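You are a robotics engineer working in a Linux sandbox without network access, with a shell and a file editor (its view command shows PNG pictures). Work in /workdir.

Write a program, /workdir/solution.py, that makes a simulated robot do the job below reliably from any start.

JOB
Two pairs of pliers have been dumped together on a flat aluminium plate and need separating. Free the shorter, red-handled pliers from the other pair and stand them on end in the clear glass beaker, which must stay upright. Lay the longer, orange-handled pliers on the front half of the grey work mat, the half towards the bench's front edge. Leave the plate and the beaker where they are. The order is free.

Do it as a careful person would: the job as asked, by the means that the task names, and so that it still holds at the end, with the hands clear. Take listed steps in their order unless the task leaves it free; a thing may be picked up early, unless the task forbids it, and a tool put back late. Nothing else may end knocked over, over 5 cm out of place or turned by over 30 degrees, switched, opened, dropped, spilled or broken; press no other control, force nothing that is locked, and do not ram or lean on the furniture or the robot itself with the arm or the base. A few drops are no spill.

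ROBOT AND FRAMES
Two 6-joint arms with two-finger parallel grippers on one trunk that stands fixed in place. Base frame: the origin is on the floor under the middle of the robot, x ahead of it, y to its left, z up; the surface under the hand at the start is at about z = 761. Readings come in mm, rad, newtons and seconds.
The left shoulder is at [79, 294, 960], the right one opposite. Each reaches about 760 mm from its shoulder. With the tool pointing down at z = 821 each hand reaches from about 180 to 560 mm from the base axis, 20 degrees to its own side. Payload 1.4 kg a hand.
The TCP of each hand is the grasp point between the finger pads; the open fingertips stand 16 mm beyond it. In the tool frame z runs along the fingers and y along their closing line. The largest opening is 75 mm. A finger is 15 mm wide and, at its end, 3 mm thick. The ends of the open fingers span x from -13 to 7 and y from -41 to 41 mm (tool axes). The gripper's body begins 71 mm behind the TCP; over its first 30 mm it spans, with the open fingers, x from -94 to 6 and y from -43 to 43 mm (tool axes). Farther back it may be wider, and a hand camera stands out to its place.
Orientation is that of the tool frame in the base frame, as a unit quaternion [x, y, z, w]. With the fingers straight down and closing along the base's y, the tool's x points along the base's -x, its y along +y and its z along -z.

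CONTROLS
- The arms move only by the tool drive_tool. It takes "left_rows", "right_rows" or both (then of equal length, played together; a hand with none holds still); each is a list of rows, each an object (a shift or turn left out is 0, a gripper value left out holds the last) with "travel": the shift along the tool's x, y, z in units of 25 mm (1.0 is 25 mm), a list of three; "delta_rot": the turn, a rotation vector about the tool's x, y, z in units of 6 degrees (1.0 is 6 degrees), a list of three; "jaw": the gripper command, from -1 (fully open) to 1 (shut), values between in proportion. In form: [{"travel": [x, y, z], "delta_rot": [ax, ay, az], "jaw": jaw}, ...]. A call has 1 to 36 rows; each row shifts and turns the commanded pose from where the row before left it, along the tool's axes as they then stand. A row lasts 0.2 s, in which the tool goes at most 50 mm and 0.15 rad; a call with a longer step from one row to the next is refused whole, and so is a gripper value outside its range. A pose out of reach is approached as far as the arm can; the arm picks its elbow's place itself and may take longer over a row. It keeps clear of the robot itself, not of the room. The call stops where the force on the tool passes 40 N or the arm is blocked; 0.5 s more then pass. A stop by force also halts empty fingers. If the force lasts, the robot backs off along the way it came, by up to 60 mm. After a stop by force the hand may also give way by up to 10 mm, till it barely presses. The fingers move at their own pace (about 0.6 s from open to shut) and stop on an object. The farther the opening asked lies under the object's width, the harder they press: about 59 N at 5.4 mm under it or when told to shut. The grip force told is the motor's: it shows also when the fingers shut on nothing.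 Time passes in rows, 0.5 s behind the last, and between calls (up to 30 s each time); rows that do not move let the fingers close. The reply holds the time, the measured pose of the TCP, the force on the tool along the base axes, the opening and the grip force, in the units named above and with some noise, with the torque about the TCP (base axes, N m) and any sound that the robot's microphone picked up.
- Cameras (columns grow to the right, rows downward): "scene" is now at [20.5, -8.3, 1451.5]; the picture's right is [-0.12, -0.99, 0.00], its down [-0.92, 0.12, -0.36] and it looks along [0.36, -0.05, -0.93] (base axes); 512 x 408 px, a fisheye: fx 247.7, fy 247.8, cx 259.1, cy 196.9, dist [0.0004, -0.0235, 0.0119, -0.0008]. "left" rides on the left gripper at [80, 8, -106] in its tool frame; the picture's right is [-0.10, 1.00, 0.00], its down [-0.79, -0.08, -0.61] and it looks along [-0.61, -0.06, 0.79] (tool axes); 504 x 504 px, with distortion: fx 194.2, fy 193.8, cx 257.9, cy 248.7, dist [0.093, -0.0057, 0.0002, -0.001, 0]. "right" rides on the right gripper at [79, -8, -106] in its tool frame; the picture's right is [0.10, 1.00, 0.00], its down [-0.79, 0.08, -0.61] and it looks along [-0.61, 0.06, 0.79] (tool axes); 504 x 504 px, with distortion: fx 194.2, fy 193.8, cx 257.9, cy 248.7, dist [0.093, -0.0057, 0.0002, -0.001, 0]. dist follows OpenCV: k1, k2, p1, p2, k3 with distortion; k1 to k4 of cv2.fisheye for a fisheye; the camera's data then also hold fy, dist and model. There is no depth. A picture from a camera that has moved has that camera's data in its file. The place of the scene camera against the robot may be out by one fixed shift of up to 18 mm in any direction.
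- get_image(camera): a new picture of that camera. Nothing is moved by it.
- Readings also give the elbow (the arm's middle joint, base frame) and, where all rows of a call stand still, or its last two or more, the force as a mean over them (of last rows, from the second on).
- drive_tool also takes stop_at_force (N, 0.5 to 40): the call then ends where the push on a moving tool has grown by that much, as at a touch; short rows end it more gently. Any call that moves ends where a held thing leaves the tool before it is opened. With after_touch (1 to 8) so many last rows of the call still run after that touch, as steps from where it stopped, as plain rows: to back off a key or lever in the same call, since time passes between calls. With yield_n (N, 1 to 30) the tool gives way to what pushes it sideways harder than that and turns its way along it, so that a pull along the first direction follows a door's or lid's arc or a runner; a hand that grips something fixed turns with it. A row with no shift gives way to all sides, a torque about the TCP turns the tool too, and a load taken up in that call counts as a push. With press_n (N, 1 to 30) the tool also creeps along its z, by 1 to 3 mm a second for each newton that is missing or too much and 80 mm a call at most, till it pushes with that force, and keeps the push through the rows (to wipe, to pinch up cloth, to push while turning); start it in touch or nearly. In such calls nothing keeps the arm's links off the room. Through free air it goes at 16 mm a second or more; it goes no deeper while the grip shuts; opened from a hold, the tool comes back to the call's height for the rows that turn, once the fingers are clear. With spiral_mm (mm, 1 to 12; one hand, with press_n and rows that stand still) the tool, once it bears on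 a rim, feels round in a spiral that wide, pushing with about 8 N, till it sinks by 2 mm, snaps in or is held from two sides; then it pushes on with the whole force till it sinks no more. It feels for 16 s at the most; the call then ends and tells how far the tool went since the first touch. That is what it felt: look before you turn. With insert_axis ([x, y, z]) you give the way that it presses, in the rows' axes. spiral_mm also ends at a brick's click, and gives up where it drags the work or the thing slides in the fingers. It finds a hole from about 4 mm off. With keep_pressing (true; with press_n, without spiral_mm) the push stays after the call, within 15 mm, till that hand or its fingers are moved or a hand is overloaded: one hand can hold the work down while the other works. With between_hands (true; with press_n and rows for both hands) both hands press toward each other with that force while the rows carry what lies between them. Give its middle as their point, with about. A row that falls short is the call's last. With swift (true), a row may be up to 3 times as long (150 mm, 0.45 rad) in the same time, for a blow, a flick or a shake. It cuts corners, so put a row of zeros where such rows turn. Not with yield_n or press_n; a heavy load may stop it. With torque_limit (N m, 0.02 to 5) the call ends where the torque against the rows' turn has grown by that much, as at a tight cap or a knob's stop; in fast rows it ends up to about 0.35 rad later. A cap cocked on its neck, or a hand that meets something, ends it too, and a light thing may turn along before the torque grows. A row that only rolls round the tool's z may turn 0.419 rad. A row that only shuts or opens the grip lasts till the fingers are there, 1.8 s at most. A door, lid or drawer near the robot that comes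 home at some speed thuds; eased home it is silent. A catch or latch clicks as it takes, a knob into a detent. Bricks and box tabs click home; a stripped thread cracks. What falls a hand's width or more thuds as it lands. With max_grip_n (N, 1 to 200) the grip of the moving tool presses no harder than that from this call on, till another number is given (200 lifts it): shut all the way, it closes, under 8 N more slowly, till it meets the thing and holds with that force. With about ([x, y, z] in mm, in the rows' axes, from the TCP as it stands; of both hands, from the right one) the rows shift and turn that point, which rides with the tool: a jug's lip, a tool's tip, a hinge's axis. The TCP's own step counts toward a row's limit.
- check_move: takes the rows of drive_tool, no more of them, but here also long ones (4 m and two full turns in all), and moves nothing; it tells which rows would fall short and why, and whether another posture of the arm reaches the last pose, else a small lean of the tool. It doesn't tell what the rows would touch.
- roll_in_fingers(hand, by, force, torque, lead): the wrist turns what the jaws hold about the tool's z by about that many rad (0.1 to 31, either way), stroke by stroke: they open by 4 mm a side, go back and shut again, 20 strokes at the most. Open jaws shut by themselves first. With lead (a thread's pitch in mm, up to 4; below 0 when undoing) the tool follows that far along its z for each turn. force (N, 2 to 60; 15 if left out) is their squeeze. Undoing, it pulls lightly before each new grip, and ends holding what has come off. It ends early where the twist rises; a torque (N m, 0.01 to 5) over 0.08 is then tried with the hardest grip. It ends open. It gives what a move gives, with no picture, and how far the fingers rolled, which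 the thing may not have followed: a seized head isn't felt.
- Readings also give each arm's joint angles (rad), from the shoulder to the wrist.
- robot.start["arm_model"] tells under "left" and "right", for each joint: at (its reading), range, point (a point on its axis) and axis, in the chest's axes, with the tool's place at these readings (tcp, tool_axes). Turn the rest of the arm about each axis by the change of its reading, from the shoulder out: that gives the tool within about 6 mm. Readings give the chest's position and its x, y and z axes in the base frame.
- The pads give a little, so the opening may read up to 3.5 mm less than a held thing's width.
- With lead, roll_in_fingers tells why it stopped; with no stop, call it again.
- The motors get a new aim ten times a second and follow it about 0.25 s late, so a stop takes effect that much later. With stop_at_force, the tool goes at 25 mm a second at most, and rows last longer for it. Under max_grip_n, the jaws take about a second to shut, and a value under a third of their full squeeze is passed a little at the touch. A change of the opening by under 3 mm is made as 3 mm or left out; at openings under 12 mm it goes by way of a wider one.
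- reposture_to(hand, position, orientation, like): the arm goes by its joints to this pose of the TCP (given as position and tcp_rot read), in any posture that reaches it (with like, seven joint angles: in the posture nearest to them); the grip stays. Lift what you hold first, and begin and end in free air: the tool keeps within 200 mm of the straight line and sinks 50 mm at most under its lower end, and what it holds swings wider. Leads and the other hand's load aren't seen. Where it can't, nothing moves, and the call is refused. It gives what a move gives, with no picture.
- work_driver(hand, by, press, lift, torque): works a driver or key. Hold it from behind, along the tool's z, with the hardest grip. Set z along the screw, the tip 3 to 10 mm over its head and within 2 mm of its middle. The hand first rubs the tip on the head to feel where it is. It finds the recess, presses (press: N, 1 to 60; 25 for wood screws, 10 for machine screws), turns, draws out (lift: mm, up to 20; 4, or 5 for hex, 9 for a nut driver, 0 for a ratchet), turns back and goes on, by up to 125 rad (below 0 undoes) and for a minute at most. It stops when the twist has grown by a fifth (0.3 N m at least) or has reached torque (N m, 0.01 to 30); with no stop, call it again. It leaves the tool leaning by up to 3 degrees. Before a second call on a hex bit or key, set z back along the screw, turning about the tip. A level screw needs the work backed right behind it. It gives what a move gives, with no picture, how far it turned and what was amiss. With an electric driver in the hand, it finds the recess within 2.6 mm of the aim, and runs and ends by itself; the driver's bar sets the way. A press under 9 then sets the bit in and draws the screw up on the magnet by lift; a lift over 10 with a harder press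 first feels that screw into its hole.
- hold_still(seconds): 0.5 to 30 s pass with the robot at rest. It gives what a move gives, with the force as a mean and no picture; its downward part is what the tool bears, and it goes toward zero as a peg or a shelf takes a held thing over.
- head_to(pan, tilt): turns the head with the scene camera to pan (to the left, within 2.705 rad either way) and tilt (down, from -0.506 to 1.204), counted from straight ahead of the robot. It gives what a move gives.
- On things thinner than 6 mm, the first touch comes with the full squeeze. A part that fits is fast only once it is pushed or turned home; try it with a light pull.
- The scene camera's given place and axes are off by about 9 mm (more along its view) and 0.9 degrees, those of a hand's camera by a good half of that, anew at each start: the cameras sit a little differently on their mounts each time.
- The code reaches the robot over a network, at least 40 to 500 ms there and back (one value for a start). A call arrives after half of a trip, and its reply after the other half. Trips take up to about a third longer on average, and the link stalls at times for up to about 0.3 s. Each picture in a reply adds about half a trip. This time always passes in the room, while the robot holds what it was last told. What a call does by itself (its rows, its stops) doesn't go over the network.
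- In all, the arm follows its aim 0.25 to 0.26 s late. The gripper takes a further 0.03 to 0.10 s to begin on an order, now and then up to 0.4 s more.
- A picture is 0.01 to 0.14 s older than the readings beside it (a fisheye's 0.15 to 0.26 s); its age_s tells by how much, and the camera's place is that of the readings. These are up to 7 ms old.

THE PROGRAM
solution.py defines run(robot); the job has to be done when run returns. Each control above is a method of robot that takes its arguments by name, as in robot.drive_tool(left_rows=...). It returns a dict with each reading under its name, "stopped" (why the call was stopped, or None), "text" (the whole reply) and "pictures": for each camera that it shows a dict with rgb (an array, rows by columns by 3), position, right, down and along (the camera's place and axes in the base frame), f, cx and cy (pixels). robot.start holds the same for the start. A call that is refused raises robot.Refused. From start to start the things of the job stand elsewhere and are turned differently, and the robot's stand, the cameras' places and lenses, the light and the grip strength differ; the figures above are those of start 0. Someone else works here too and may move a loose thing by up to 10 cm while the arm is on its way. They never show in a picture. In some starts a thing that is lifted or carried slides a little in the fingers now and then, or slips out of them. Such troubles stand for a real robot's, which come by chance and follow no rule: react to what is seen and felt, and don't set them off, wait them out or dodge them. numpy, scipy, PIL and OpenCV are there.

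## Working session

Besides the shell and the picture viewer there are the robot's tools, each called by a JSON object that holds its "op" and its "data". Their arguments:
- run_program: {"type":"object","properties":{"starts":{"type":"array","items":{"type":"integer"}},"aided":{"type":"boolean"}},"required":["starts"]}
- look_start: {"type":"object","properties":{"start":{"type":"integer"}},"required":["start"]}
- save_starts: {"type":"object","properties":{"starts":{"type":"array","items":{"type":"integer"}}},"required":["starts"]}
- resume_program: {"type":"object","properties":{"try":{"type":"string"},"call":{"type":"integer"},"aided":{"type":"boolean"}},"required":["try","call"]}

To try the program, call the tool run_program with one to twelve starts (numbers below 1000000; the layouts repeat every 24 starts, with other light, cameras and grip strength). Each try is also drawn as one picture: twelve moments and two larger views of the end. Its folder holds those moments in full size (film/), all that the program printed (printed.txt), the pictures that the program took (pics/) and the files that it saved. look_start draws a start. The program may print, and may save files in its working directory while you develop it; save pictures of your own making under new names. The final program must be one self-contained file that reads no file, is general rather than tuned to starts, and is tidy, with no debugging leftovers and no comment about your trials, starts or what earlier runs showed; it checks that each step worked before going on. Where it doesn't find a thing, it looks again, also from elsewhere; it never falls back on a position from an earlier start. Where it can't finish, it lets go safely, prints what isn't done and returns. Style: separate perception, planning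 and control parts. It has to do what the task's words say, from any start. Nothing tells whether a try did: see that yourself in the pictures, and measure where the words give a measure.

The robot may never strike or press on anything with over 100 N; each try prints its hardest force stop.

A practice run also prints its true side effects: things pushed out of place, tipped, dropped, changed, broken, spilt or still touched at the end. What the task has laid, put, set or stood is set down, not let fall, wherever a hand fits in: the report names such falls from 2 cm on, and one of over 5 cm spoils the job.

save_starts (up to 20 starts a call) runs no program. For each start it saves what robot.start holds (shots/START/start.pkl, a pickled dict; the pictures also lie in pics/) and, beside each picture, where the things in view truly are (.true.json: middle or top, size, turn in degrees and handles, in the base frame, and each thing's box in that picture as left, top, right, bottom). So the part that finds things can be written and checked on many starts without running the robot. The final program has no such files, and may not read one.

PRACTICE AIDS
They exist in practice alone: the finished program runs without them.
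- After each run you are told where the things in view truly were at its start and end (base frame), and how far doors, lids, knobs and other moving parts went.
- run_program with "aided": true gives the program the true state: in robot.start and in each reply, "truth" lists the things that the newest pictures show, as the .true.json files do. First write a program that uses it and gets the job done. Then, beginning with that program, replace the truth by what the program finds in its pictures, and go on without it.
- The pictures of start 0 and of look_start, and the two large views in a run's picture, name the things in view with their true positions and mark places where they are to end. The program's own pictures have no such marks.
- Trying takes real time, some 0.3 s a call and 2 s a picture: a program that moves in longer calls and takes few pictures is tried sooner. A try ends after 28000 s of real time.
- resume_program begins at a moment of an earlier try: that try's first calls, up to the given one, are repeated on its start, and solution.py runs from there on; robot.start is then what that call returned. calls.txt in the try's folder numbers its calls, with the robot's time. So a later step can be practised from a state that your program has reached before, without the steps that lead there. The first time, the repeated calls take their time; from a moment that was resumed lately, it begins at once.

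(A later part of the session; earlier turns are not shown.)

View /workdir/dev/a.png

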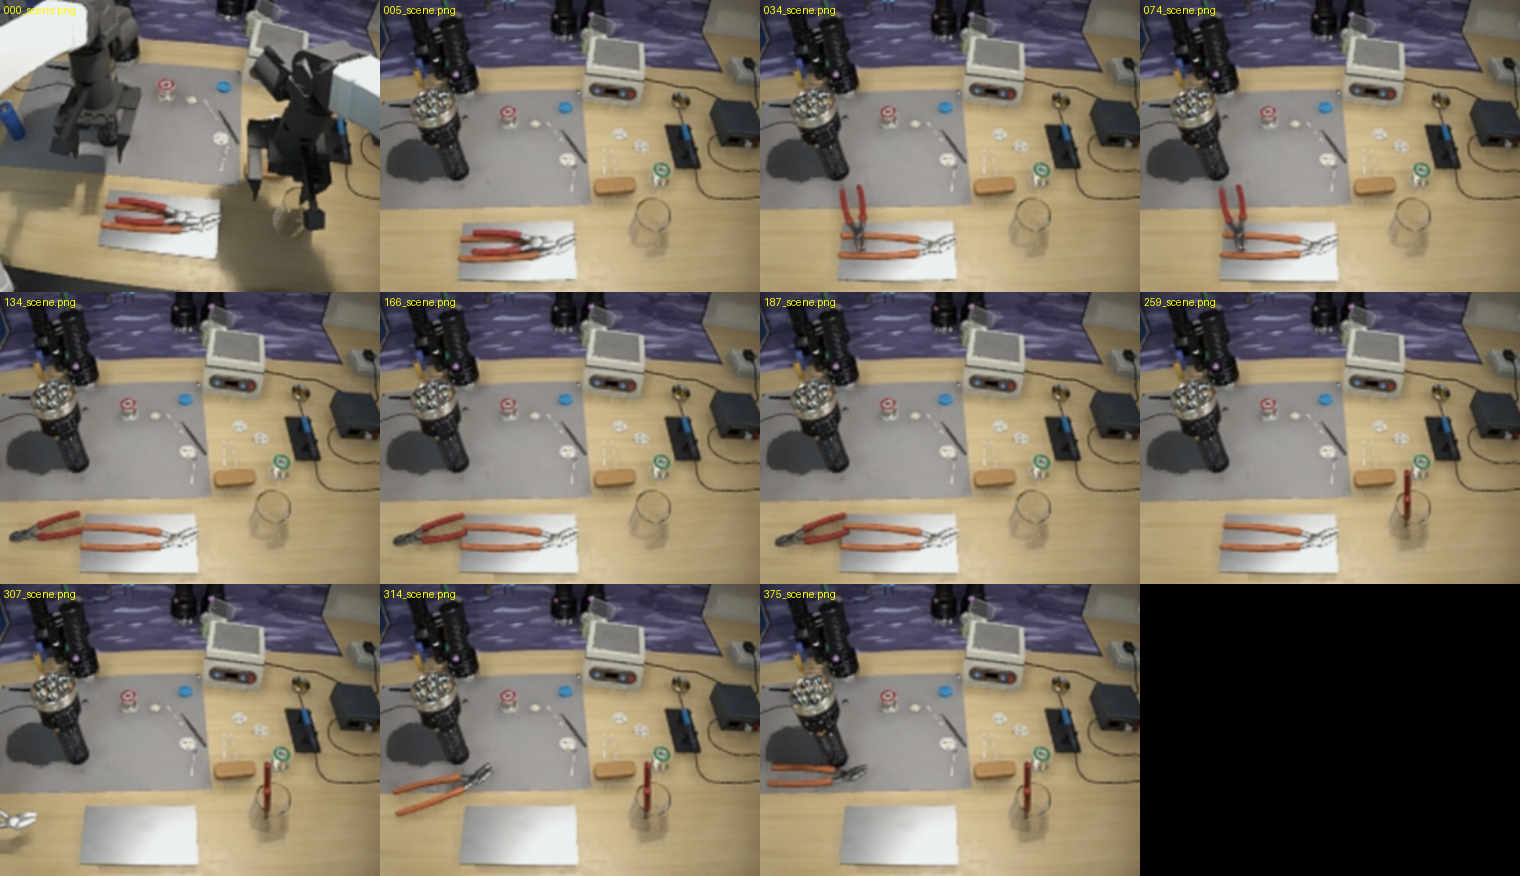

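```bash
cd /workdir; grep -n "" runs/063_start72/trace.txt | tail -70 | cut -c1-220; tail -90 runs/063_start72/calls.txt | cut -c1-160 | tail -70
```

```text
302:446.4 >>>> Setback: the orange pliers have slipped out of the fingers.
303:447.7   move to [388.8 264.3 870.9] left [ 0.8 -0.7 -2.5] 0.7deg lag [ 0.8 -0.7 -2.5]
304:451.3   sweep left 0.0 [ 258.7  410.7 1032.7] lag [ 2.5 -0.1 -2.1] 0.4deg
305:452.5   standing 52
306:452.5 #60 SCENE plate [313.   74.7] rim [ 352.7 -190.5] stands True {'orange': [409, 292, 769, -72, 2, 94]}
307:452.5 PICK orange ['handles', 'finish'] ('0.15', 'left', 8, -1, -22, 0.0, 75)
308:452.5 PICK orange ['handles', 'put_aside'] ('0.15', 'left', 8, -1, -22, 0.0, 75)
309:468.3   sweep left 74.9 [416.9 284.7 889.5] lag [2.3 3.9 6. ] 1.1deg
310:468.3   #61 ground 164/170
311:468.3   #61 tie d [ -5.9 -10.3   4.6] offset [-12.1   1.   -0.1] twist [ 4.4  2.  -2.8]
312:468.3   #61 near 81/84 [408.4 289.  768.8] [-72.1  -0.3   0.1] splay 2.5
313:468.3   #61 propped FAILED 81/82 [405.9 298.9 787.3] [-72.5   5.   -0.4]
314:468.3 PICK orange ['handles', 'finish'] ('0.07', 'left', 50, 1, 12, 0.0, 75)
315:468.3 PICK orange ['handles', 'put_aside'] ('0.07', 'left', 50, 1, 12, 0.0, 75)
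316:480.4   sweep left 74.9 [435.9 240.5 876.3] lag [ 0.3 -0.7 -3.4] 0.9deg
317:480.4   #62 ground 93/113
318:480.4   #62 tie d [-4.   1.2  9.2] offset [-16.1   2.2   9.2] twist [-1.8  0.4 -1.3]
319:480.4   #62 near 89/94 [408.1 293.  771.4] [-71.9   0.2   0. ] splay 2.8
320:480.4   #62 propped FAILED 93/94 [408.3 291.6 779.8] [-72.   -2.7   3. ]
321:480.4 PICK orange ['handles', 'finish'] ('0.12', 'left', 8, -1, -22, 0.0, 75)
322:480.4 PICK orange ['handles', 'put_aside'] ('0.12', 'left', 8, -1, -22, 0.0, 75)
323:492.6   sweep left 74.9 [418.8 295.6 865. ] lag [-5.3  4.5 -7.1] 2.3deg
324:492.6   #63 ground 150/159
325:492.6   #63 tie d [ 4.  -1.6 -9.1] offset [-12.1   0.6   0.1] twist [ 4.5  1.8 -2.8]
326:492.6   #63 near 92/94 [407.5 291.9 770.3] [-71.9  -1.   -0.1] splay 2.6
327:492.6   #63 propped FAILED 91/94 [407.9 296.4 786.5] [-72.8   6.5  -3.6]
328:496.0   move to [407.4 292.3 822.3] left [-1.5 -0.2  0.6] 0.4deg lag [-0.1  5.   0.9]
329:496.0   #64 ground 119/127
330:496.0   #64 tie d [-0.6  1.  -2.2] offset [-12.7   1.6  -2.1] twist [ 4.3  1.7 -3.1]
331:496.0   #64 near 90/94 [407.5 293.  771.2] [-71.8  -1.    0.1] splay 2.5
332:496.0   #64 propped FAILED 90/94 [407.3 294.  774.2] [-71.9   0.2   0.2]
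333:500.7   move to [407.4 293.4 800.1] left [ 0.6  0.3 -0.6] 0.2deg lag [ 1.  -1.9  2. ]
334:500.7   #65 ground 105/119
335:500.7   #65 tie d [ 0.1 -2.2  0.3] offset [-12.7  -0.5  -1.8] twist [ 4.4  1.6 -2.7]
336:500.7   #65 near 91/94 [407.5 293.1 771.4] [-71.8  -0.9   0. ] splay 2.5
337:500.7   #65 propped FAILED 92/94 [407.5 293.9 774. ] [-72.    0.1   0.4]
338:503.4   move to [407.4 293.5 789.4] left [ 0.1  0.1 -0.2] 0.2deg lag [ 3.  -1.7  4.1]
339:503.4   #66 ground 106/116
340:503.4   #66 tie d [-0.   0.1  0.6] offset [-12.7  -0.5  -1.3] twist [ 4.4  1.7 -2.7]
341:503.4   #66 near 88/91 [407.4 293.4 772. ] [-71.8  -0.6  -0.2] splay 2.5
342:503.4   #66 propped FAILED 91/90 [407.3 294.8 774.9] [-72.    0.7  -0.7]
343:507.2   move to [407.3 293.8 785.9] left [-0.7  0.  -1. ] 0.5deg lag [-1.  -2.4  1.2]
344:512.4   touch True F 8.5 tips z 764.7 lag [-0.8 -2.5 12.4]
345:513.8   shut 57.8 fingers 5 [ 5.  -0.1 -1.9]
346:517.7   #67 held 80/82 change [ 0.6 -0.3 -0. ] [-3.7  0.5 -0.3] grip at [-1.1  0.3 10.2] splay -0.1
347:517.7   #67 ground 92/94
348:517.7   #67 tie d [-0.  -0.4 -0.4] offset [-12.7  -0.9  -1.7] twist [ 4.7  1.6 -2.8]
349:517.7 LAY 0.56 (array([450. , 280.2, 773.1]), array([-91.,   0.,   8.]))
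350:520.5   sweep left 57.8 [414.5 325.2 862.1] lag [-2.6  1.9 -2.7] 1.4deg
351:520.5   #68 held 81/82 change [ 0.3  0.2 -0.1] [ 0.1  0.2 -0.3] grip at [-1.4  0.1 10.3] splay -0.1
352:520.5   #68 ground 73/77
353:520.5   #68 tie d [-0.2 -3.6  0.7] offset [-12.9  -4.5  -1. ] twist [ 4.7 -0.1 -2.7]
354:522.9   move to [404.2 322.7 838.2] left [-0.8  0.3 -0.1] 0.2deg lag [ -6.9   1.9 -11.2]
355:522.9   #69 held 81/82 change [ 0.1  0.  -0.1] [ 0.1  0.1 -0.2] grip at [-1.5 -0.  10.4] splay -0.1
356:522.9   #69 ground 70/74
357:522.9   #69 tie d [-0.7 -0.3 -3.3] offset [-13.6  -4.8  -4.3] twist [ 4.6 -0.1 -3.1]
358:525.8   move to [449.1 322.7 803.3] left [ 0.6 -0.1 -0.3] 0.3deg lag [-8.9  1.5 -7.1]
359:525.8   #70 held 72/82 change [-0.1  0.2 -0.4] [3.5 2.2 0.2] grip at [-1.8 -0.1 10.7] splay -0.1
360:525.8   #70 ground 83/90
361:525.8   #70 tie d [ 0.1  3.  -0. ] offset [-13.5  -1.8  -4.3] twist [ 4.6 -0.1 -3.1]
362:527.2   move to [449.  323.  797.6] left [-0.9 -0.4  1.6] 0.5deg lag [-8.5  1.8 -6. ]
363:534.0   touch True F 3.3 lowest z 771.1 ypr [-90.4   0.    8.3] lag [-4.7  1.6  2.5]
364:534.0   #71 held 77/82 change [ 0.9 -0.2  0.4] [-0.2  1.1  0.3] grip at [-2.9  0.1 10.2] splay -0.2
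365:534.0   #71 ground 88/92
366:534.0   #71 tie d [ 0.6 -0.3  1.8] offset [-12.9  -2.1  -2.5] twist [ 4.4 -0.5 -3.2]
367:537.7   move to [453.6 323.1 807.2] left [-0.6 -1.   0.9] 0.3deg lag [-5.5 -2.6 -8.1]
368:539.4   move to [408.6 323.1 842.2] left [6.6 3.  3.3] 0.9deg lag [ 1.1  0.4 -4.9]
369:547.0   sweep left 69.2 [ 259.9  410.2 1033.4] lag [ 3.7 -0.6 -1.4] 0.8deg
370:548.1   standing 55
371:548.1 #72 SCENE plate [313.   74.6] rim [ 352.7 -190.6] stands True {'orange': [457, 316, 769, -91, 0, 94]}
267 419.0 s drive_tool
268 428.0 s drive_tool
269 431.0 s drive_tool
270 432.2 s head_to
271 432.3 s get_image
272 444.1 s drive_tool
273 444.2 s get_image
274 446.4 s drive_tool
275 447.7 s drive_tool
276 451.3 s drive_tool
277 452.5 s head_to
278 452.6 s get_image
279 461.9 s drive_tool
280 468.3 s drive_tool
281 468.4 s get_image
282 478.3 s drive_tool
283 480.4 s drive_tool
284 480.5 s get_image
285 490.8 s drive_tool
286 492.6 s drive_tool
287 492.8 s get_image
288 495.1 s drive_tool
289 496.0 s drive_tool
290 496.1 s get_image
291 498.1 s drive_tool
292 499.0 s drive_tool
293 499.9 s drive_tool
294 500.7 s drive_tool
295 500.8 s get_image
296 502.5 s drive_tool
297 503.4 s drive_tool
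298 503.5 s get_image
299 505.4 s drive_tool
300 506.3 s drive_tool
301 507.2 s drive_tool
302 508.1 s drive_tool
303 508.9 s drive_tool
304 509.8 s drive_tool
305 510.6 s drive_tool
306 511.5 s drive_tool
307 512.4 s drive_tool
308 513.8 s drive_tool
309 515.9 s drive_tool
310 517.7 s drive_tool
311 517.9 s get_image
312 520.5 s drive_tool
313 520.7 s get_image
314 522.0 s drive_tool
315 522.9 s drive_tool
316 523.0 s get_image
317 524.9 s drive_tool
318 525.8 s drive_tool
319 525.9 s get_image
320 527.2 s drive_tool
321 528.0 s drive_tool
322 528.9 s drive_tool
323 529.7 s drive_tool
324 530.6 s drive_tool
325 531.5 s drive_tool
326 532.3 s drive_tool
327 533.2 s drive_tool
328 534.0 s drive_tool
329 534.2 s get_image
330 535.6 s drive_tool
331 536.6 s drive_tool
332 537.7 s drive_tool
333 539.4 s drive_tool
334 547.0 s drive_tool
335 548.1 s head_to
336 548.3 s get_image
```

```bash
cd /workdir; cat src/p2_planning.py
```

```text
# ============================================================================
# Planning
# ============================================================================

GRIP_DEPTH = {"handles": 7.5, "joint": 6.0, "head": 6.0}  # of the fingertips under the pair's middle
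HOVER = 100.0        # height over a thing from which the hand first looks at it
SKIM = 20.0          # height at which the fingers clear a pair that lies flat
WIDE_SPLAY = 4 * DEG  # handles that are splayed further are shut before they are gripped
INBOARD = 120.0      # how far behind the bench's front edge a load is best kept
FAIR = 0.2           # a rating that will do

# Where along a pair it may be gripped, and by how many degrees the fingers' slanted back
# edges may be tipped toward it; each with the best rating that such a grip can earn.
GRIP_PLACES = {
    (RED, "handles"): ((12, 2.0), (4, 0.9), (-6, 0.6), (30, 0.5), (-22, 0.4), (46, 0.3), (-36, 0.3)),
    (RED, "joint"): ((82, 0.6),),
    (RED, "head"): ((96, 0.9), (106, 0.5)),
    (ORANGE, "handles"): ((50, 2.0), (30, 0.95), (66, 0.9), (8, 0.6), (82, 0.3), (-15, 0.2)),
    (ORANGE, "head"): ((88, 0.9), (95, 0.6)),
}
GRIP_TILTS = {
    RED: ((25, 2.0), (30, 2.0), (20, 0.95), (12, 0.9), (0, 0.9), (-10, 0.5), (-22, 0.3)),
    ORANGE: ((12, 2.0), (24, 2.0), (0, 0.9), (-10, 0.5), (-22, 0.3)),
}

# The parts by which a pair may be carried, and how firmly it hangs in the fingers by each.
FIRMNESS = {RED: {"handles": 1.0, "joint": 0.5, "head": 0.5}, ORANGE: {"handles": 1.0}}

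# By how many degrees a pair may be set down with one handle first, and the best rating for that.
LAY_ROLLS = ((0, 2.0), (8, 0.95), (15, 0.85))

# Balls (x, y, z, radius) in the tool's axes that cover one finger and the gripper's body.
FINGER_BALLS = np.array([(0, 1, 12, 6), (-5, 6, -15, 10), (-5, 16, -50, 12),
                         (-40, 8, -25, 10), (-45, 14, -55, 12), (-85, 8, -62, 12)], float)
BODY_BALLS = np.array([(x, y, -85, 20) for x in (-12, -44, -76) for y in (-26, 26)]
                      + [(-44, 0, -120, 38), (-44, 0, -165, 40), (80, 0, -106, 28), (35, 0, -120, 22)])

# The robot's own beam and chest, each by the x of its front and the z of its top.
TRUNK = np.array([(165.0, 853.0), (70.0, 1000.0)])


def angle_about(axis, start, end):
    """The turn about an axis that brings one direction nearest to another."""
    start, end = (v - (v @ axis)[..., None] * axis for v in (start, end))
    return np.arctan2(np.cross(start, end) @ axis, (start * end).sum(-1))


class Arm:
    """The kinematics of one arm, for many poses at a time."""

    JOINTS = [0, 1, 3, 4, 5, 6]
    HARMLESS = np.array([0, 0, 0, 0, 0, 0.08])  # by how much each joint may fall short

    def __init__(self, start, side):
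        model = start["arm_model"][side]
        chest = frame(start["chest position"], np.transpose(start["chest axes"]))
        self.zero = np.array(model["at"])[self.JOINTS]
        self.low, self.high = np.array(model["range"])[self.JOINTS].T
        self.points = carry(chest, np.array(model["point"])[self.JOINTS])
        self.axes = unit(np.array(model["axis"])[self.JOINTS] @ chest[:3, :3].T)
        self.home = chest @ frame(model["tcp"], Rotation.from_matrix(
            np.transpose(model["tool_axes"])).as_matrix())
        self.wrist = self.points[5] + self.axes[5] * ((self.points[4] - self.points[5]) @ self.axes[5])

        # Balls that cover the forearm and the wrist's motor, and the joint that carries each.
        elbow, hinge = self.points[2:4]
        motor = self.wrist + 60 * unit(self.points[4] - self.wrist)
        self.balls = np.vstack([np.linspace(elbow, hinge, 6), motor, motor + (hinge - self.wrist) * 0.6])
        self.radii = np.array([45, 42, 40, 40, 40, 45, 40, 34])
        self.carriers = [2] * 6 + [3] * 2

    def _swing(self, joint, angles):
        poses = np.tile(np.eye(4), (len(angles), 1, 1))
        poses[:, :3, :3] = Rotation.from_rotvec(angles[:, None] * self.axes[joint]).as_matrix()
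        poses[:, :3, 3] = self.points[joint] - poses[:, :3, :3] @ self.points[joint]
        return poses

    def forward(self, joints):
        """The tool's poses, and the centres of the arm's balls."""
        swings = (self._swing(joint, angles) for joint, angles in enumerate((joints - self.zero).T))
        motions = list(itertools.accumulate(swings, np.matmul))
        centres = [motions[joint][:, :3, :3] @ ball + motions[joint][:, :3, 3]
                   for joint, ball in zip(self.carriers, self.balls)]
        return motions[-1] @ self.home, np.stack(centres, axis=1)

    def solve(self, poses):
        """The joint angles for tool poses, and how far they stay from the arm's limits."""
        base, pitch, yaw, roll = self.axes[[0, 1, 4, 5]]
        shoulder, elbow, hinge = self.points[1:4]
        motion = poses @ inverse(self.home)
        wrist = motion[:, :3, :3] @ self.wrist + motion[:, :3, 3]
        pan = angle_about(base, self.wrist - self.points[0], wrist - self.points[0])
        motion = self._swing(0, -pan) @ motion

        pointing = motion[:, :3, :3] @ roll
        at_home = angle_about(yaw, pitch, roll)
        sway = np.sign(at_home) * np.arccos(np.clip(pointing @ pitch, -1, 1)) - at_home
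        swayed = self._swing(4, sway)[:, :3, :3]
        dip = angle_about(pitch, swayed @ roll, pointing)
        dipped = self._swing(1, dip)[:, :3, :3]
        spin = angle_about(roll, yaw, np.swapaxes(dipped @ swayed, 1, 2) @ motion[:, :3, :3] @ yaw)

        goal = motion[:, :3, :3] @ self.wrist + motion[:, :3, 3] + dipped @ (hinge - self.wrist)
        upper, fore, span = (np.linalg.norm(np.cross(v, pitch), axis=-1)
                             for v in (elbow - shoulder, hinge - elbow, goal - shoulder))
        bend = np.arccos(np.clip((span ** 2 - upper ** 2 - fore ** 2) / (2 * upper * fore), -1, 1))
        at_home = angle_about(pitch, elbow - shoulder, hinge - elbow)
        flex = np.sign(at_home) * bend - at_home
        flexed = self._swing(2, flex)[:, :3, :3] @ (hinge - elbow) + elbow
        lift = angle_about(pitch, flexed - shoulder, goal - shoulder)

        signs = np.sign(self.axes[1:4] @ pitch)
        joints = self.zero + np.column_stack(
            [pan, signs[0] * lift, signs[1] * flex, signs[2] * (dip - lift - flex), sway, spin])
        middle = (self.low + self.high) / 2
        joints = middle + (joints - middle + np.pi) % (2 * np.pi) - np.pi
        margin = (np.minimum(joints - self.low, self.high - joints) + self.HARMLESS).min(1)
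        return joints, np.minimum(margin, (bend - 0.25) / 2)

    def within_limits(self, poses):
        """The nearest poses that the joints allow, keeping the place rather than the turn."""
        allowed = np.array(poses)
        for _ in range(2):
            allowed[:, :3, 3] = np.array(poses)[:, :3, 3]
            joints = self.solve(allowed)[0]
            limited = np.clip(joints, self.low + 0.035, self.high - 0.035)
            beyond = (limited != joints).any(1)
            allowed[beyond] = self.forward(limited)[0][beyond]
        return allowed


def grips_on(pair, part):
    """Poses of the tool on a pair, each with the best rating that it can earn.

    The fingers lie square on the handles, but stay level on the narrow parts. With facing 1
    the hand's camera is on the side of the head, with -1 on that of the handles; only from
    there does it see the handles while the fingers are over the narrow parts.
    """
    facings = (1, -1) if part == "handles" else (-1,)
    for (place, by_place), facing, (tilt, by_tilt) in itertools.product(
            GRIP_PLACES[pair.shape, part], facings, GRIP_TILTS[pair.shape]):
        seat = frame((place, 0, 0))
        if part != "handles":
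            seat = inverse(pair.pose) @ level_frame(*carry(pair.pose, (place, 0, 0)), yaw_of(pair.pose))
        pose = frame(turn=np.diag([facing, -facing, -1.0])) @ frame(turn=(0, tilt * DEG, 0))
        ends = carry(pose, FINGER_END)
        shift = (-ends[:, 0].mean(), 0, -GRIP_DEPTH[part] - ends[:, 2].min())
        yield seat @ shifted(pose, shift), min(by_place, by_tilt)


def rods_beside(pairs, tool):
    """Where points of these pairs lie on the closing line, and how deep inside a finger's outline."""
    rods = np.vstack([np.empty((0, 3))] + [pair.points(pair.shape.rods) for pair in pairs])
    x, y, z = carry(inverse(tool), rods).T
    (front, _, end), (back, _, _) = FINGER_END
    return y, np.min([front - x, end - z, (x - back + end - z) / np.sqrt(2)], axis=0)


def finger_places(pair, others, tool, width):
    """Rating, opening and sideways shift with which the fingers best get down beside a width.

    Another pair must not be caught as they shut, be it by one finger deep beside it or by
    both. Where it lies deep it is better missed, but a finger that lands on it is low enough.
    """
    out = width / 2 + np.arange(2, 24, 0.5)
    own, own_depth = rods_beside([pair], tool)
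    other, depth = rods_beside(others, tool)
    ratings, swept = [], []
    for side in (1, -1):
        met = (side * np.r_[own[own_depth > -8], other[depth > least]] for least in (-8, 0))
        clear, landing = (np.abs(rods - out[:, None]).min(1, initial=30)
                          - Pliers.HALF_THICKNESS - FINGER_THICKNESS / 2 for rods in met)
        ratings.append(np.maximum(soft_cap((clear - 1) / 3), 0.4 * soft_cap((landing - 1) / 3)))
        in_the_way = (side * other > width / 2 - 5) & (side * other < out[:, None])
        swept.append(np.where(in_the_way, depth, -20).max(1, initial=-20))
    free = (np.maximum.outer(*swept) < 3.5) * np.interp(np.minimum.outer(*swept), [-7, -3], [1, 0.1])
    openings, shifts = out[:, None] + out - FINGER_THICKNESS, (out[:, None] - out) / 2
    fitting = (openings <= min(width + 30, FULL_OPENING)) & (np.abs(shifts) <= 9)
    rating = np.minimum.outer(*ratings) * free * fitting
    best = np.unravel_index(np.argmax(rating - 0.001 * np.abs(shifts)), rating.shape)
    return rating[best], openings[best], shifts[best]


def held_width(load):
    """The width of what lies between the fingers."""
    return load.shape.width(inverse(load.pose)[0, 3], load.splay)


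def centred(load):
    """A load as it sits once the fingers have shut on it."""
    middle = carry(load.pose, (inverse(load.pose)[0, 3], 0, 0))
    return Placed(load.shape, shifted(load.pose, (0, -middle[1], 0)))


def upright_dip(load):
    """How far the fingers point down while the red pliers in them hang head down."""
    return np.arcsin(load.pose[2, 0])


def overhang(load):
    """How far the red pliers' tip stands out to the side of the hand's camera."""
    return carry(load.pose, (RED.tip, 0, 0))[0]


def stand_off(load):
    """How much farther back a long overhang puts the hand, to keep the rim in its picture."""
    return np.clip(1.5 * (overhang(load) - 105), 0, 45)


def at_beaker(mouth, load, shift, dip=None):
    """The tool's pose with the red pliers' tip at a shift from the beaker's mouth.

    The mouth's x points away from the hand. A dip turns the hand's camera toward the rim.
    """
    lean = 0 if dip is None else dip - upright_dip(load)
    swing = frame(RED.tip * UP, (0, lean, 0)) @ frame(-RED.tip * UP)
    return mouth @ frame(shift) @ swing @ head_down(0) @ inverse(load.pose)


def first_look(mouth, load, side=0):
    """Where the hand first looks past the red pliers at the rim, straight on or from a side."""
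    back = 50 + 15 * abs(side) + stand_off(load) / 3
    return at_beaker(mouth, load, (-back, 45 * side, 42), 37 * DEG)


def last_look(mouth, load, side=0):
    """Where it looks again before they go in."""
    back = 40 + 5 * abs(side) + stand_off(load)
    return at_beaker(mouth, load, (-back, 22 * side, 22 + 5 * abs(side)), 30 * DEG)


def park_pose(side, x=255, y=410, z=1035, yaw=225 * DEG):
    """A pose with the fingers down, out on the hand's own side, clear of the scene camera's view."""
    sign = 1 if side == "left" else -1
    return level_frame(x, sign * y, z, sign * yaw) @ frame(turn=(np.pi, 0, 0))


def staged(poses):
    """Where the hand waits before it comes in low, from the robot's side, to lay a thing down."""
    return shifted(poses, (-45, 0, 55))


def on_front_half(pair, mat):
    x, y, _ = carry(inverse(mat), pair.footprint).T
    return x.min() > -MAT_SIZE[0] / 2 - 6 and x.max() < 6 and np.abs(y).max() < MAT_SIZE[1] / 2


def piled(scene):
    """Whether the red pliers lie on the orange ones."""
    return len(scene.lying) == 2 and over(scene.lying[ORANGE], scene.lying[RED])[1::3].any()


def over_pile(scene, tool):
    """Whether the fingers, at this pose, have the lower pair of a pile under them."""
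    return piled(scene) and cKDTree(scene.lying[ORANGE].footprint).query(tool[:3, 3])[0] < 55


def astride(pair, scene):
    """Whether the beaker stands between a pair's handles, so that they must not be shut."""
    if scene.rim is None:
        return False
    x, y, _ = carry(inverse(pair.pose), scene.rim[:3, 3])
    return pair.shape.end - RIM_RADIUS < x < pair.shape.collar and abs(y) < 20


def resting_height(pair, scene):
    """The height of a pair's middle if it lies flat on one surface, else None."""
    ground = ground_under(pair, scene.plate)
    propped = abs(pair.pose[2, 0]) > np.sin(8 * DEG)
    if propped or piled(scene) or np.mean(ground == np.median(ground)) < 0.8:
        return None
    return np.median(ground) + 7.5


def among_things(pair, scene):
    """Whether a pair lies so close to other things that it may be propped up on one."""
    feet = scene.clutter[np.abs(scene.clutter[:, 2] - BENCH_Z - 12) < 5]
    return cKDTree(feet[:, :2]).query(pair.footprint[:, :2])[0].min() < 40


def hand_balls(opening=FULL_OPENING):
    finger = FINGER_BALLS + (0, opening / 2, 0, 0)
    return np.vstack([finger, finger * (1, -1, 1, 1), BODY_BALLS])


def loaded_balls(hand):
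    """The balls of a hand as it is now, with those of its load."""
    points = np.empty((0, 3)) if hand.load is None else hand.load.footprint
    return np.vstack([hand_balls(hand.opening), np.column_stack([points, np.full(len(points), 6)])])


def soft_cap(rating):
    return np.minimum(rating, 0.9 + 0.1 * rating)


@dataclass
class Attempt:
    """What a step does, in which way, and at which pose of the pliers or the beaker."""

    kind: str
    way: object
    pose: np.ndarray


@dataclass
class Grip:
    """A hand's pose on a pair, and the opening with which it gets there."""

    hand: object
    attempt: Attempt
    pose: np.ndarray
    opening: float
    rating: float


class Planner:
    """Chooses grips, resting places and routes in one surveyed scene.

    Choices are rated by their tightest margin: 1 is comfortable, 0 is no margin at all.
    """

    def __init__(self, scene, hands, misses):
        self.scene, self.hands, self.misses = scene, hands, misses
        beaker = [] if scene.rim is None else [beaker_points(scene.rim, scene.red_stands)]
        self.without_beaker = cKDTree(scene.clutter)
        self.everything = cKDTree(np.vstack([scene.clutter] + beaker))
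        self.round_load = {}  # the same with the other pair, for each pair that may be carried
        for pliers in (RED, ORANGE):
            others = [pair.footprint for pair in scene.lying.values() if pair.shape is not pliers]
            self.round_load[pliers] = cKDTree(np.vstack([self.everything.data, *others]))
        self.known_spots = {}

    def trust(self, kind, way, poses, distance=15, angle=8 * DEG):
        """The best rating that is left to a step at each pose, given the like ones that have failed."""
        left = np.ones(len(poses))
        for miss in self.misses:
            alike = ((np.linalg.norm(poses[:, :3, 3] - miss.pose[:3, 3], axis=1) < distance)
                     & (poses[:, :3, 0] @ miss.pose[:3, 0] > np.cos(angle)) & (miss.kind == kind))
            left[alike] *= 0.4 if miss.way == way else 0.7
        return np.where(left < 1, left, 2.0)

    def room(self, hand, joints, balls, obstacles, floor=-np.inf):
        """The least free space round the arm's and the tool's balls, per set of joint angles."""
        poses, on_arm = hand.arm.forward(joints)
        centres = balls[:, :3] @ np.swapaxes(poses[:, :3, :3], 1, 2) + poses[:, None, :3, 3]
        centres = np.concatenate([centres, on_arm], axis=1)
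        from_trunk = np.linalg.norm(np.maximum(centres[..., None, ::2] - TRUNK, 0), axis=-1).min(-1)
        centres = centres + hand.offset
        from_things = np.minimum(obstacles.query(centres, distance_upper_bound=85)[0], 85)
        distance = np.min([from_trunk, from_things, centres[..., 2] - floor], axis=0)
        return (distance - np.r_[balls[:, 3], hand.arm.radii]).min(1)

    def rate(self, hand, stages, balls, obstacles, rating, bar):
        """Lower the ratings of choices by how well the hand takes up their poses in all stages."""
        rating = np.array(rating, float)
        for with_room in (False, True):
            for poses in stages:
                alive = np.flatnonzero(rating > bar)
                if not len(alive):
                    return rating
                joints, margin = hand.arm.solve(shifted(poses[alive], -hand.offset))
                if with_room:
                    share = (self.room(hand, joints, balls, obstacles) - 2) / 23
                else:
                    share = margin / 0.2
                rating[alive] = np.minimum(rating[alive], soft_cap(share))
        return rating

    def reach(self, hand, tools, opening, rating, bar=0.0):
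        """The same for coming down from above to these poses with open fingers."""
        stages = [tools, shifted(tools, HOVER * UP)]
        return self.rate(hand, stages, hand_balls(opening), self.everything, rating, bar)

    def parking(self, hand):
        """Where a hand waits during a survey; a load stays low over the bench if there is room."""
        for y in (410, 500) if hand.load else ():
            low = park_pose(hand.side, self.scene.front_edge + INBOARD, y, 920, 270 * DEG)
            if self.rate(hand, [low[None]], loaded_balls(hand), self.everything, [1], 0)[0] > 0.7:
                return low
        return shifted(park_pose(hand.side), hand.offset)

    def exposure(self, hand, paths):
        """How far each path of joint angles takes the load up, and toward the bench's front edge."""
        tools = hand.arm.forward(np.vstack(paths))[0]
        middles = tools[:, :3] @ np.r_[hand.load.footprint.mean(0), 1] + hand.offset
        x, _, z = middles.T.reshape(3, len(paths), -1)
        return z.max(1) + 4 * np.maximum(self.scene.front_edge + INBOARD - x, 0).mean(1)

    def route(self, hand, goal):
        """Poses, as the arm reads them, that lead to a goal clear of all things; or None."""
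        arm = hand.arm
        ends = arm.solve(np.array([hand.reading, shifted(goal, -hand.offset)]))[0]
        ends = np.clip(ends, arm.low, arm.high)
        balls, share = loaded_balls(hand), np.linspace(0, 1, 31)

        def room(joints):
            return self.room(hand, joints, balls, self.everything, floor=PLATE_Z + 15)

        first, last = np.minimum(room(ends) - 3, 30)
        needed = np.interp(share, [0, 0.4, 0.6, 1], [first, 30, 30, last])
        scatter = np.random.default_rng(0).normal(size=(400, 6)) * np.linspace(0, 0.6, 400)[:, None]
        vias = np.clip(ends.mean(0) + scatter, arm.low + 0.1, arm.high - 0.1)
        paths = np.clip([CubicSpline([0, 0.5, 1], [ends[0], via, ends[1]])(share) for via in vias],
                        arm.low, arm.high)
        if hand.load is not None:
            paths = paths[np.argsort(100 * np.linalg.norm(scatter, axis=1) + self.exposure(hand, paths))]
        best, best_slack = None, -12
        for joints in paths:
            slack = (room(joints) - needed).min()
            if slack > best_slack:
                best, best_slack = joints, slack
            if slack >= 0:
                break
        if best is None:
            return None
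        return arm.forward(CubicSpline(share, best)(np.linspace(0, 1, 200)))[0]

    def stand(self, hand, load, bar=0.0):
        """Rating, and the beaker's mouth as turned for the hand."""
        if self.scene.rim is None:
            return 0.0, None
        azimuths = np.arange(-180, 180, 7.5) * DEG
        mouths = np.array([level_frame(*self.scene.rim[:3, 3], azimuth) for azimuth in azimuths])
        bottoms = at_beaker(mouths, load, -BEAKER_DEPTH * UP)
        over_rim = carry(bottoms[0], [*FINGER_END, (-45, 0, -17)])[:, 2].min() - RIM_Z
        rim_shows = min(overhang(load), 135 - overhang(load))  # neither behind the fingers nor cut off
        ceiling = soft_cap(min((over_rim - 2) / 8, (upright_dip(load) - 0.1) / 0.2, rim_shows / 10))
        stages = [bottoms, first_look(mouths, load), last_look(mouths, load),
                  at_beaker(mouths, load, 20 * UP), bottoms @ frame((0, 0, -60))]
        ratings = np.minimum(self.trust("stand", hand.side, mouths), ceiling)
        ratings = self.rate(hand, stages, hand_balls(), self.without_beaker, ratings, bar)
        return ratings.max(), mouths[ratings.argmax()]

    def spots(self, pliers, area, size, yaws, flat_things):
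        """Poses of the pliers inside a rectangle, rated by their distance from edges and things."""
        cell, border = 4.0, 8.0
        half = np.array(size) / 2 + border
        x, y = np.meshgrid(*(np.arange(-h, h + 1, cell) for h in half), indexing="ij")
        ground = carry(area, np.stack([x, y, 0 * x], -1))
        ground[..., 2] = BENCH_Z + 2
        things = cKDTree(np.vstack([self.round_load[pliers].data, *flat_things]))
        from_things = np.minimum(things.query(ground, distance_upper_bound=60)[0], 60)
        from_edges = np.minimum(half[0] - np.abs(x), half[1] - np.abs(y)) - border
        free = soft_cap(np.minimum((from_things - 3) / 13, (from_edges + 3) / 16))
        places = np.random.default_rng(0).permutation(np.column_stack([x[free > 0], y[free > 0]]))
        poses, ratings = [], []
        for yaw in np.asarray(yaws) * DEG:
            fitting, rating = places, np.full(len(places), 2.0)
            for point in carry(level_frame(0, 0, 0, yaw), pliers.footprint[::-1])[:, :2]:
                cells = (fitting + point + half).T / cell
                rating = np.minimum(rating, ndimage.map_coordinates(free, cells, order=1))
                fitting, rating = fitting[rating > 0.05], rating[rating > 0.05]
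            for index in np.argsort(-np.minimum(rating, 1), kind="stable")[:150]:
                poses.append(area @ level_frame(*fitting[index], Pliers.HALF_THICKNESS + 1, yaw))
                ratings.append(rating[index])
        return np.reshape(poses, (-1, 4, 4)), np.array(ratings)

    @cached_property
    def mat_spots(self):
        """Resting places for the orange pliers on the mat's front half."""
        front_half = self.scene.mat @ frame((-MAT_SIZE[0] / 4, 0, 0))
        return self.spots(ORANGE, front_half, (MAT_SIZE[0] / 2, MAT_SIZE[1] - 50), range(0, 360, 4), [])

    def bench_spots(self, pliers):
        """Places on the bench before the mat; best are those from which a hand can finish."""
        if pliers not in self.known_spots:
            plate = self.scene.plate
            scales = () if plate is None else np.linspace(0, 1, 12)
            covered = [carry(plate, PLATE.points * scale) for scale in scales]
            area = level_frame(340, -20, BENCH_Z)
            poses, ratings = self.spots(pliers, area, (240, 880), range(0, 360, 15), covered)
            ratings = np.minimum(ratings, 0.3 + 0.7 * (poses[:, 0, 3] - self.scene.front_edge) / INBOARD)
            grip = next(grips_on(Placed(pliers, frame()), "handles"))[0]
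            load = Placed(pliers, inverse(grip))
            best = ratings / 10
            for hand in self.hands:
                untried = self.trust("handles", (hand.side, True), poses, 80, 40 * DEG)
                onward = np.minimum(np.minimum(ratings, untried), self.finish(hand, load))
                best = np.maximum(best, self.reach(hand, poses @ grip, FULL_OPENING, onward))
            self.known_spots[pliers] = poses, best
        return self.known_spots[pliers]

    def lay(self, hand, load, spots, bar=0.0):
        """Rating and pose for setting the load down on the best of these resting places."""
        flat, ratings = spots
        ratings = np.minimum(ratings, self.trust("lay", hand.side, flat))
        best = (0.0, None)
        for roll, ceiling in LAY_ROLLS if len(flat) else ():
            toward_robot = Rotation.from_rotvec(np.outer(np.sign(flat[:, 0, 1]), (roll * DEG, 0, 0)))
            poses = shifted(flat, 22 * np.sin(roll * DEG) * UP)
            poses[:, :3, :3] = flat[:, :3, :3] @ toward_robot.as_matrix()
            tools = poses @ inverse(load.pose)
            stages = [tools, shifted(tools, SKIM * UP), staged(tools)]
            balls, obstacles = hand_balls(held_width(load) + 10), self.round_load[load.shape]
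            rating = self.rate(hand, stages, balls, obstacles, np.minimum(ratings, ceiling), bar)
            if rating.max() > bar:
                best, bar = (rating.max(), poses[rating.argmax()]), rating.max() + 0.03
        return best

    def finish(self, hand, load, bar=0.0):
        """The rating for bringing a load to where it belongs."""
        if load.shape is RED:
            return self.stand(hand, load, bar)[0]
        return self.lay(hand, load, self.mat_spots, bar)[0]

    def put_aside(self, hand, load, bar=0.0):
        """The rating for laying a load on the bench."""
        return self.lay(hand, load, self.bench_spots(load.shape), bar)[0]

    def best_grip(self, hands, pair, part, sequel=None):
        """The best grip on a part of a pair, or None; sequel(hand, load, bar) rates what follows."""
        others = [other for other in self.scene.lying.values() if other.shape is not pair.shape]
        best, bar = None, 0.03
        for grip, ceiling in grips_on(pair, part):
            load = pair.at(inverse(grip))
            play, opening, shift = finger_places(pair, others, pair.pose @ grip, held_width(load))
            grip = grip @ frame((0, shift, 0))
            for hand in hands:
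                way = hand.side, grip[0, 0] > 0
                rating = np.minimum(self.trust(part, way, pair.pose[None]), min(ceiling, play))
                rating = self.reach(hand, pair.pose @ grip[None], opening, rating, bar)[0]
                if sequel and rating > bar:
                    rating = min(rating, sequel(hand, centred(load), bar))
                if rating > bar:
                    best = Grip(hand, Attempt(part, way, pair.pose), grip, opening, rating)
                    bar = rating + 0.03
        return best

    def squeeze(self, hands, pair):
        """The best grip for just shutting a pair, or None."""
        grips = filter(None, [self.best_grip(hands, pair, part) for part in ("handles", "head")])
        return max(grips, key=lambda grip: grip.rating, default=None)

    def choose(self, hands, pair):
        """A grip that serves to the end, or else the best one for putting the pair aside."""
        def worth(grip):
            return grip.rating * FIRMNESS[pair.shape][grip.attempt.kind] if grip else 0

        if astride(pair, self.scene):
            return self.best_grip(hands, pair, "joint", self.put_aside)
        grips = [self.best_grip(hands, pair, "handles", self.finish)]
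        if worth(grips[0]) < FAIR:
            grips += [self.best_grip(hands, pair, part, self.put_aside) for part in FIRMNESS[pair.shape]]
        return max(grips, key=worth)
```

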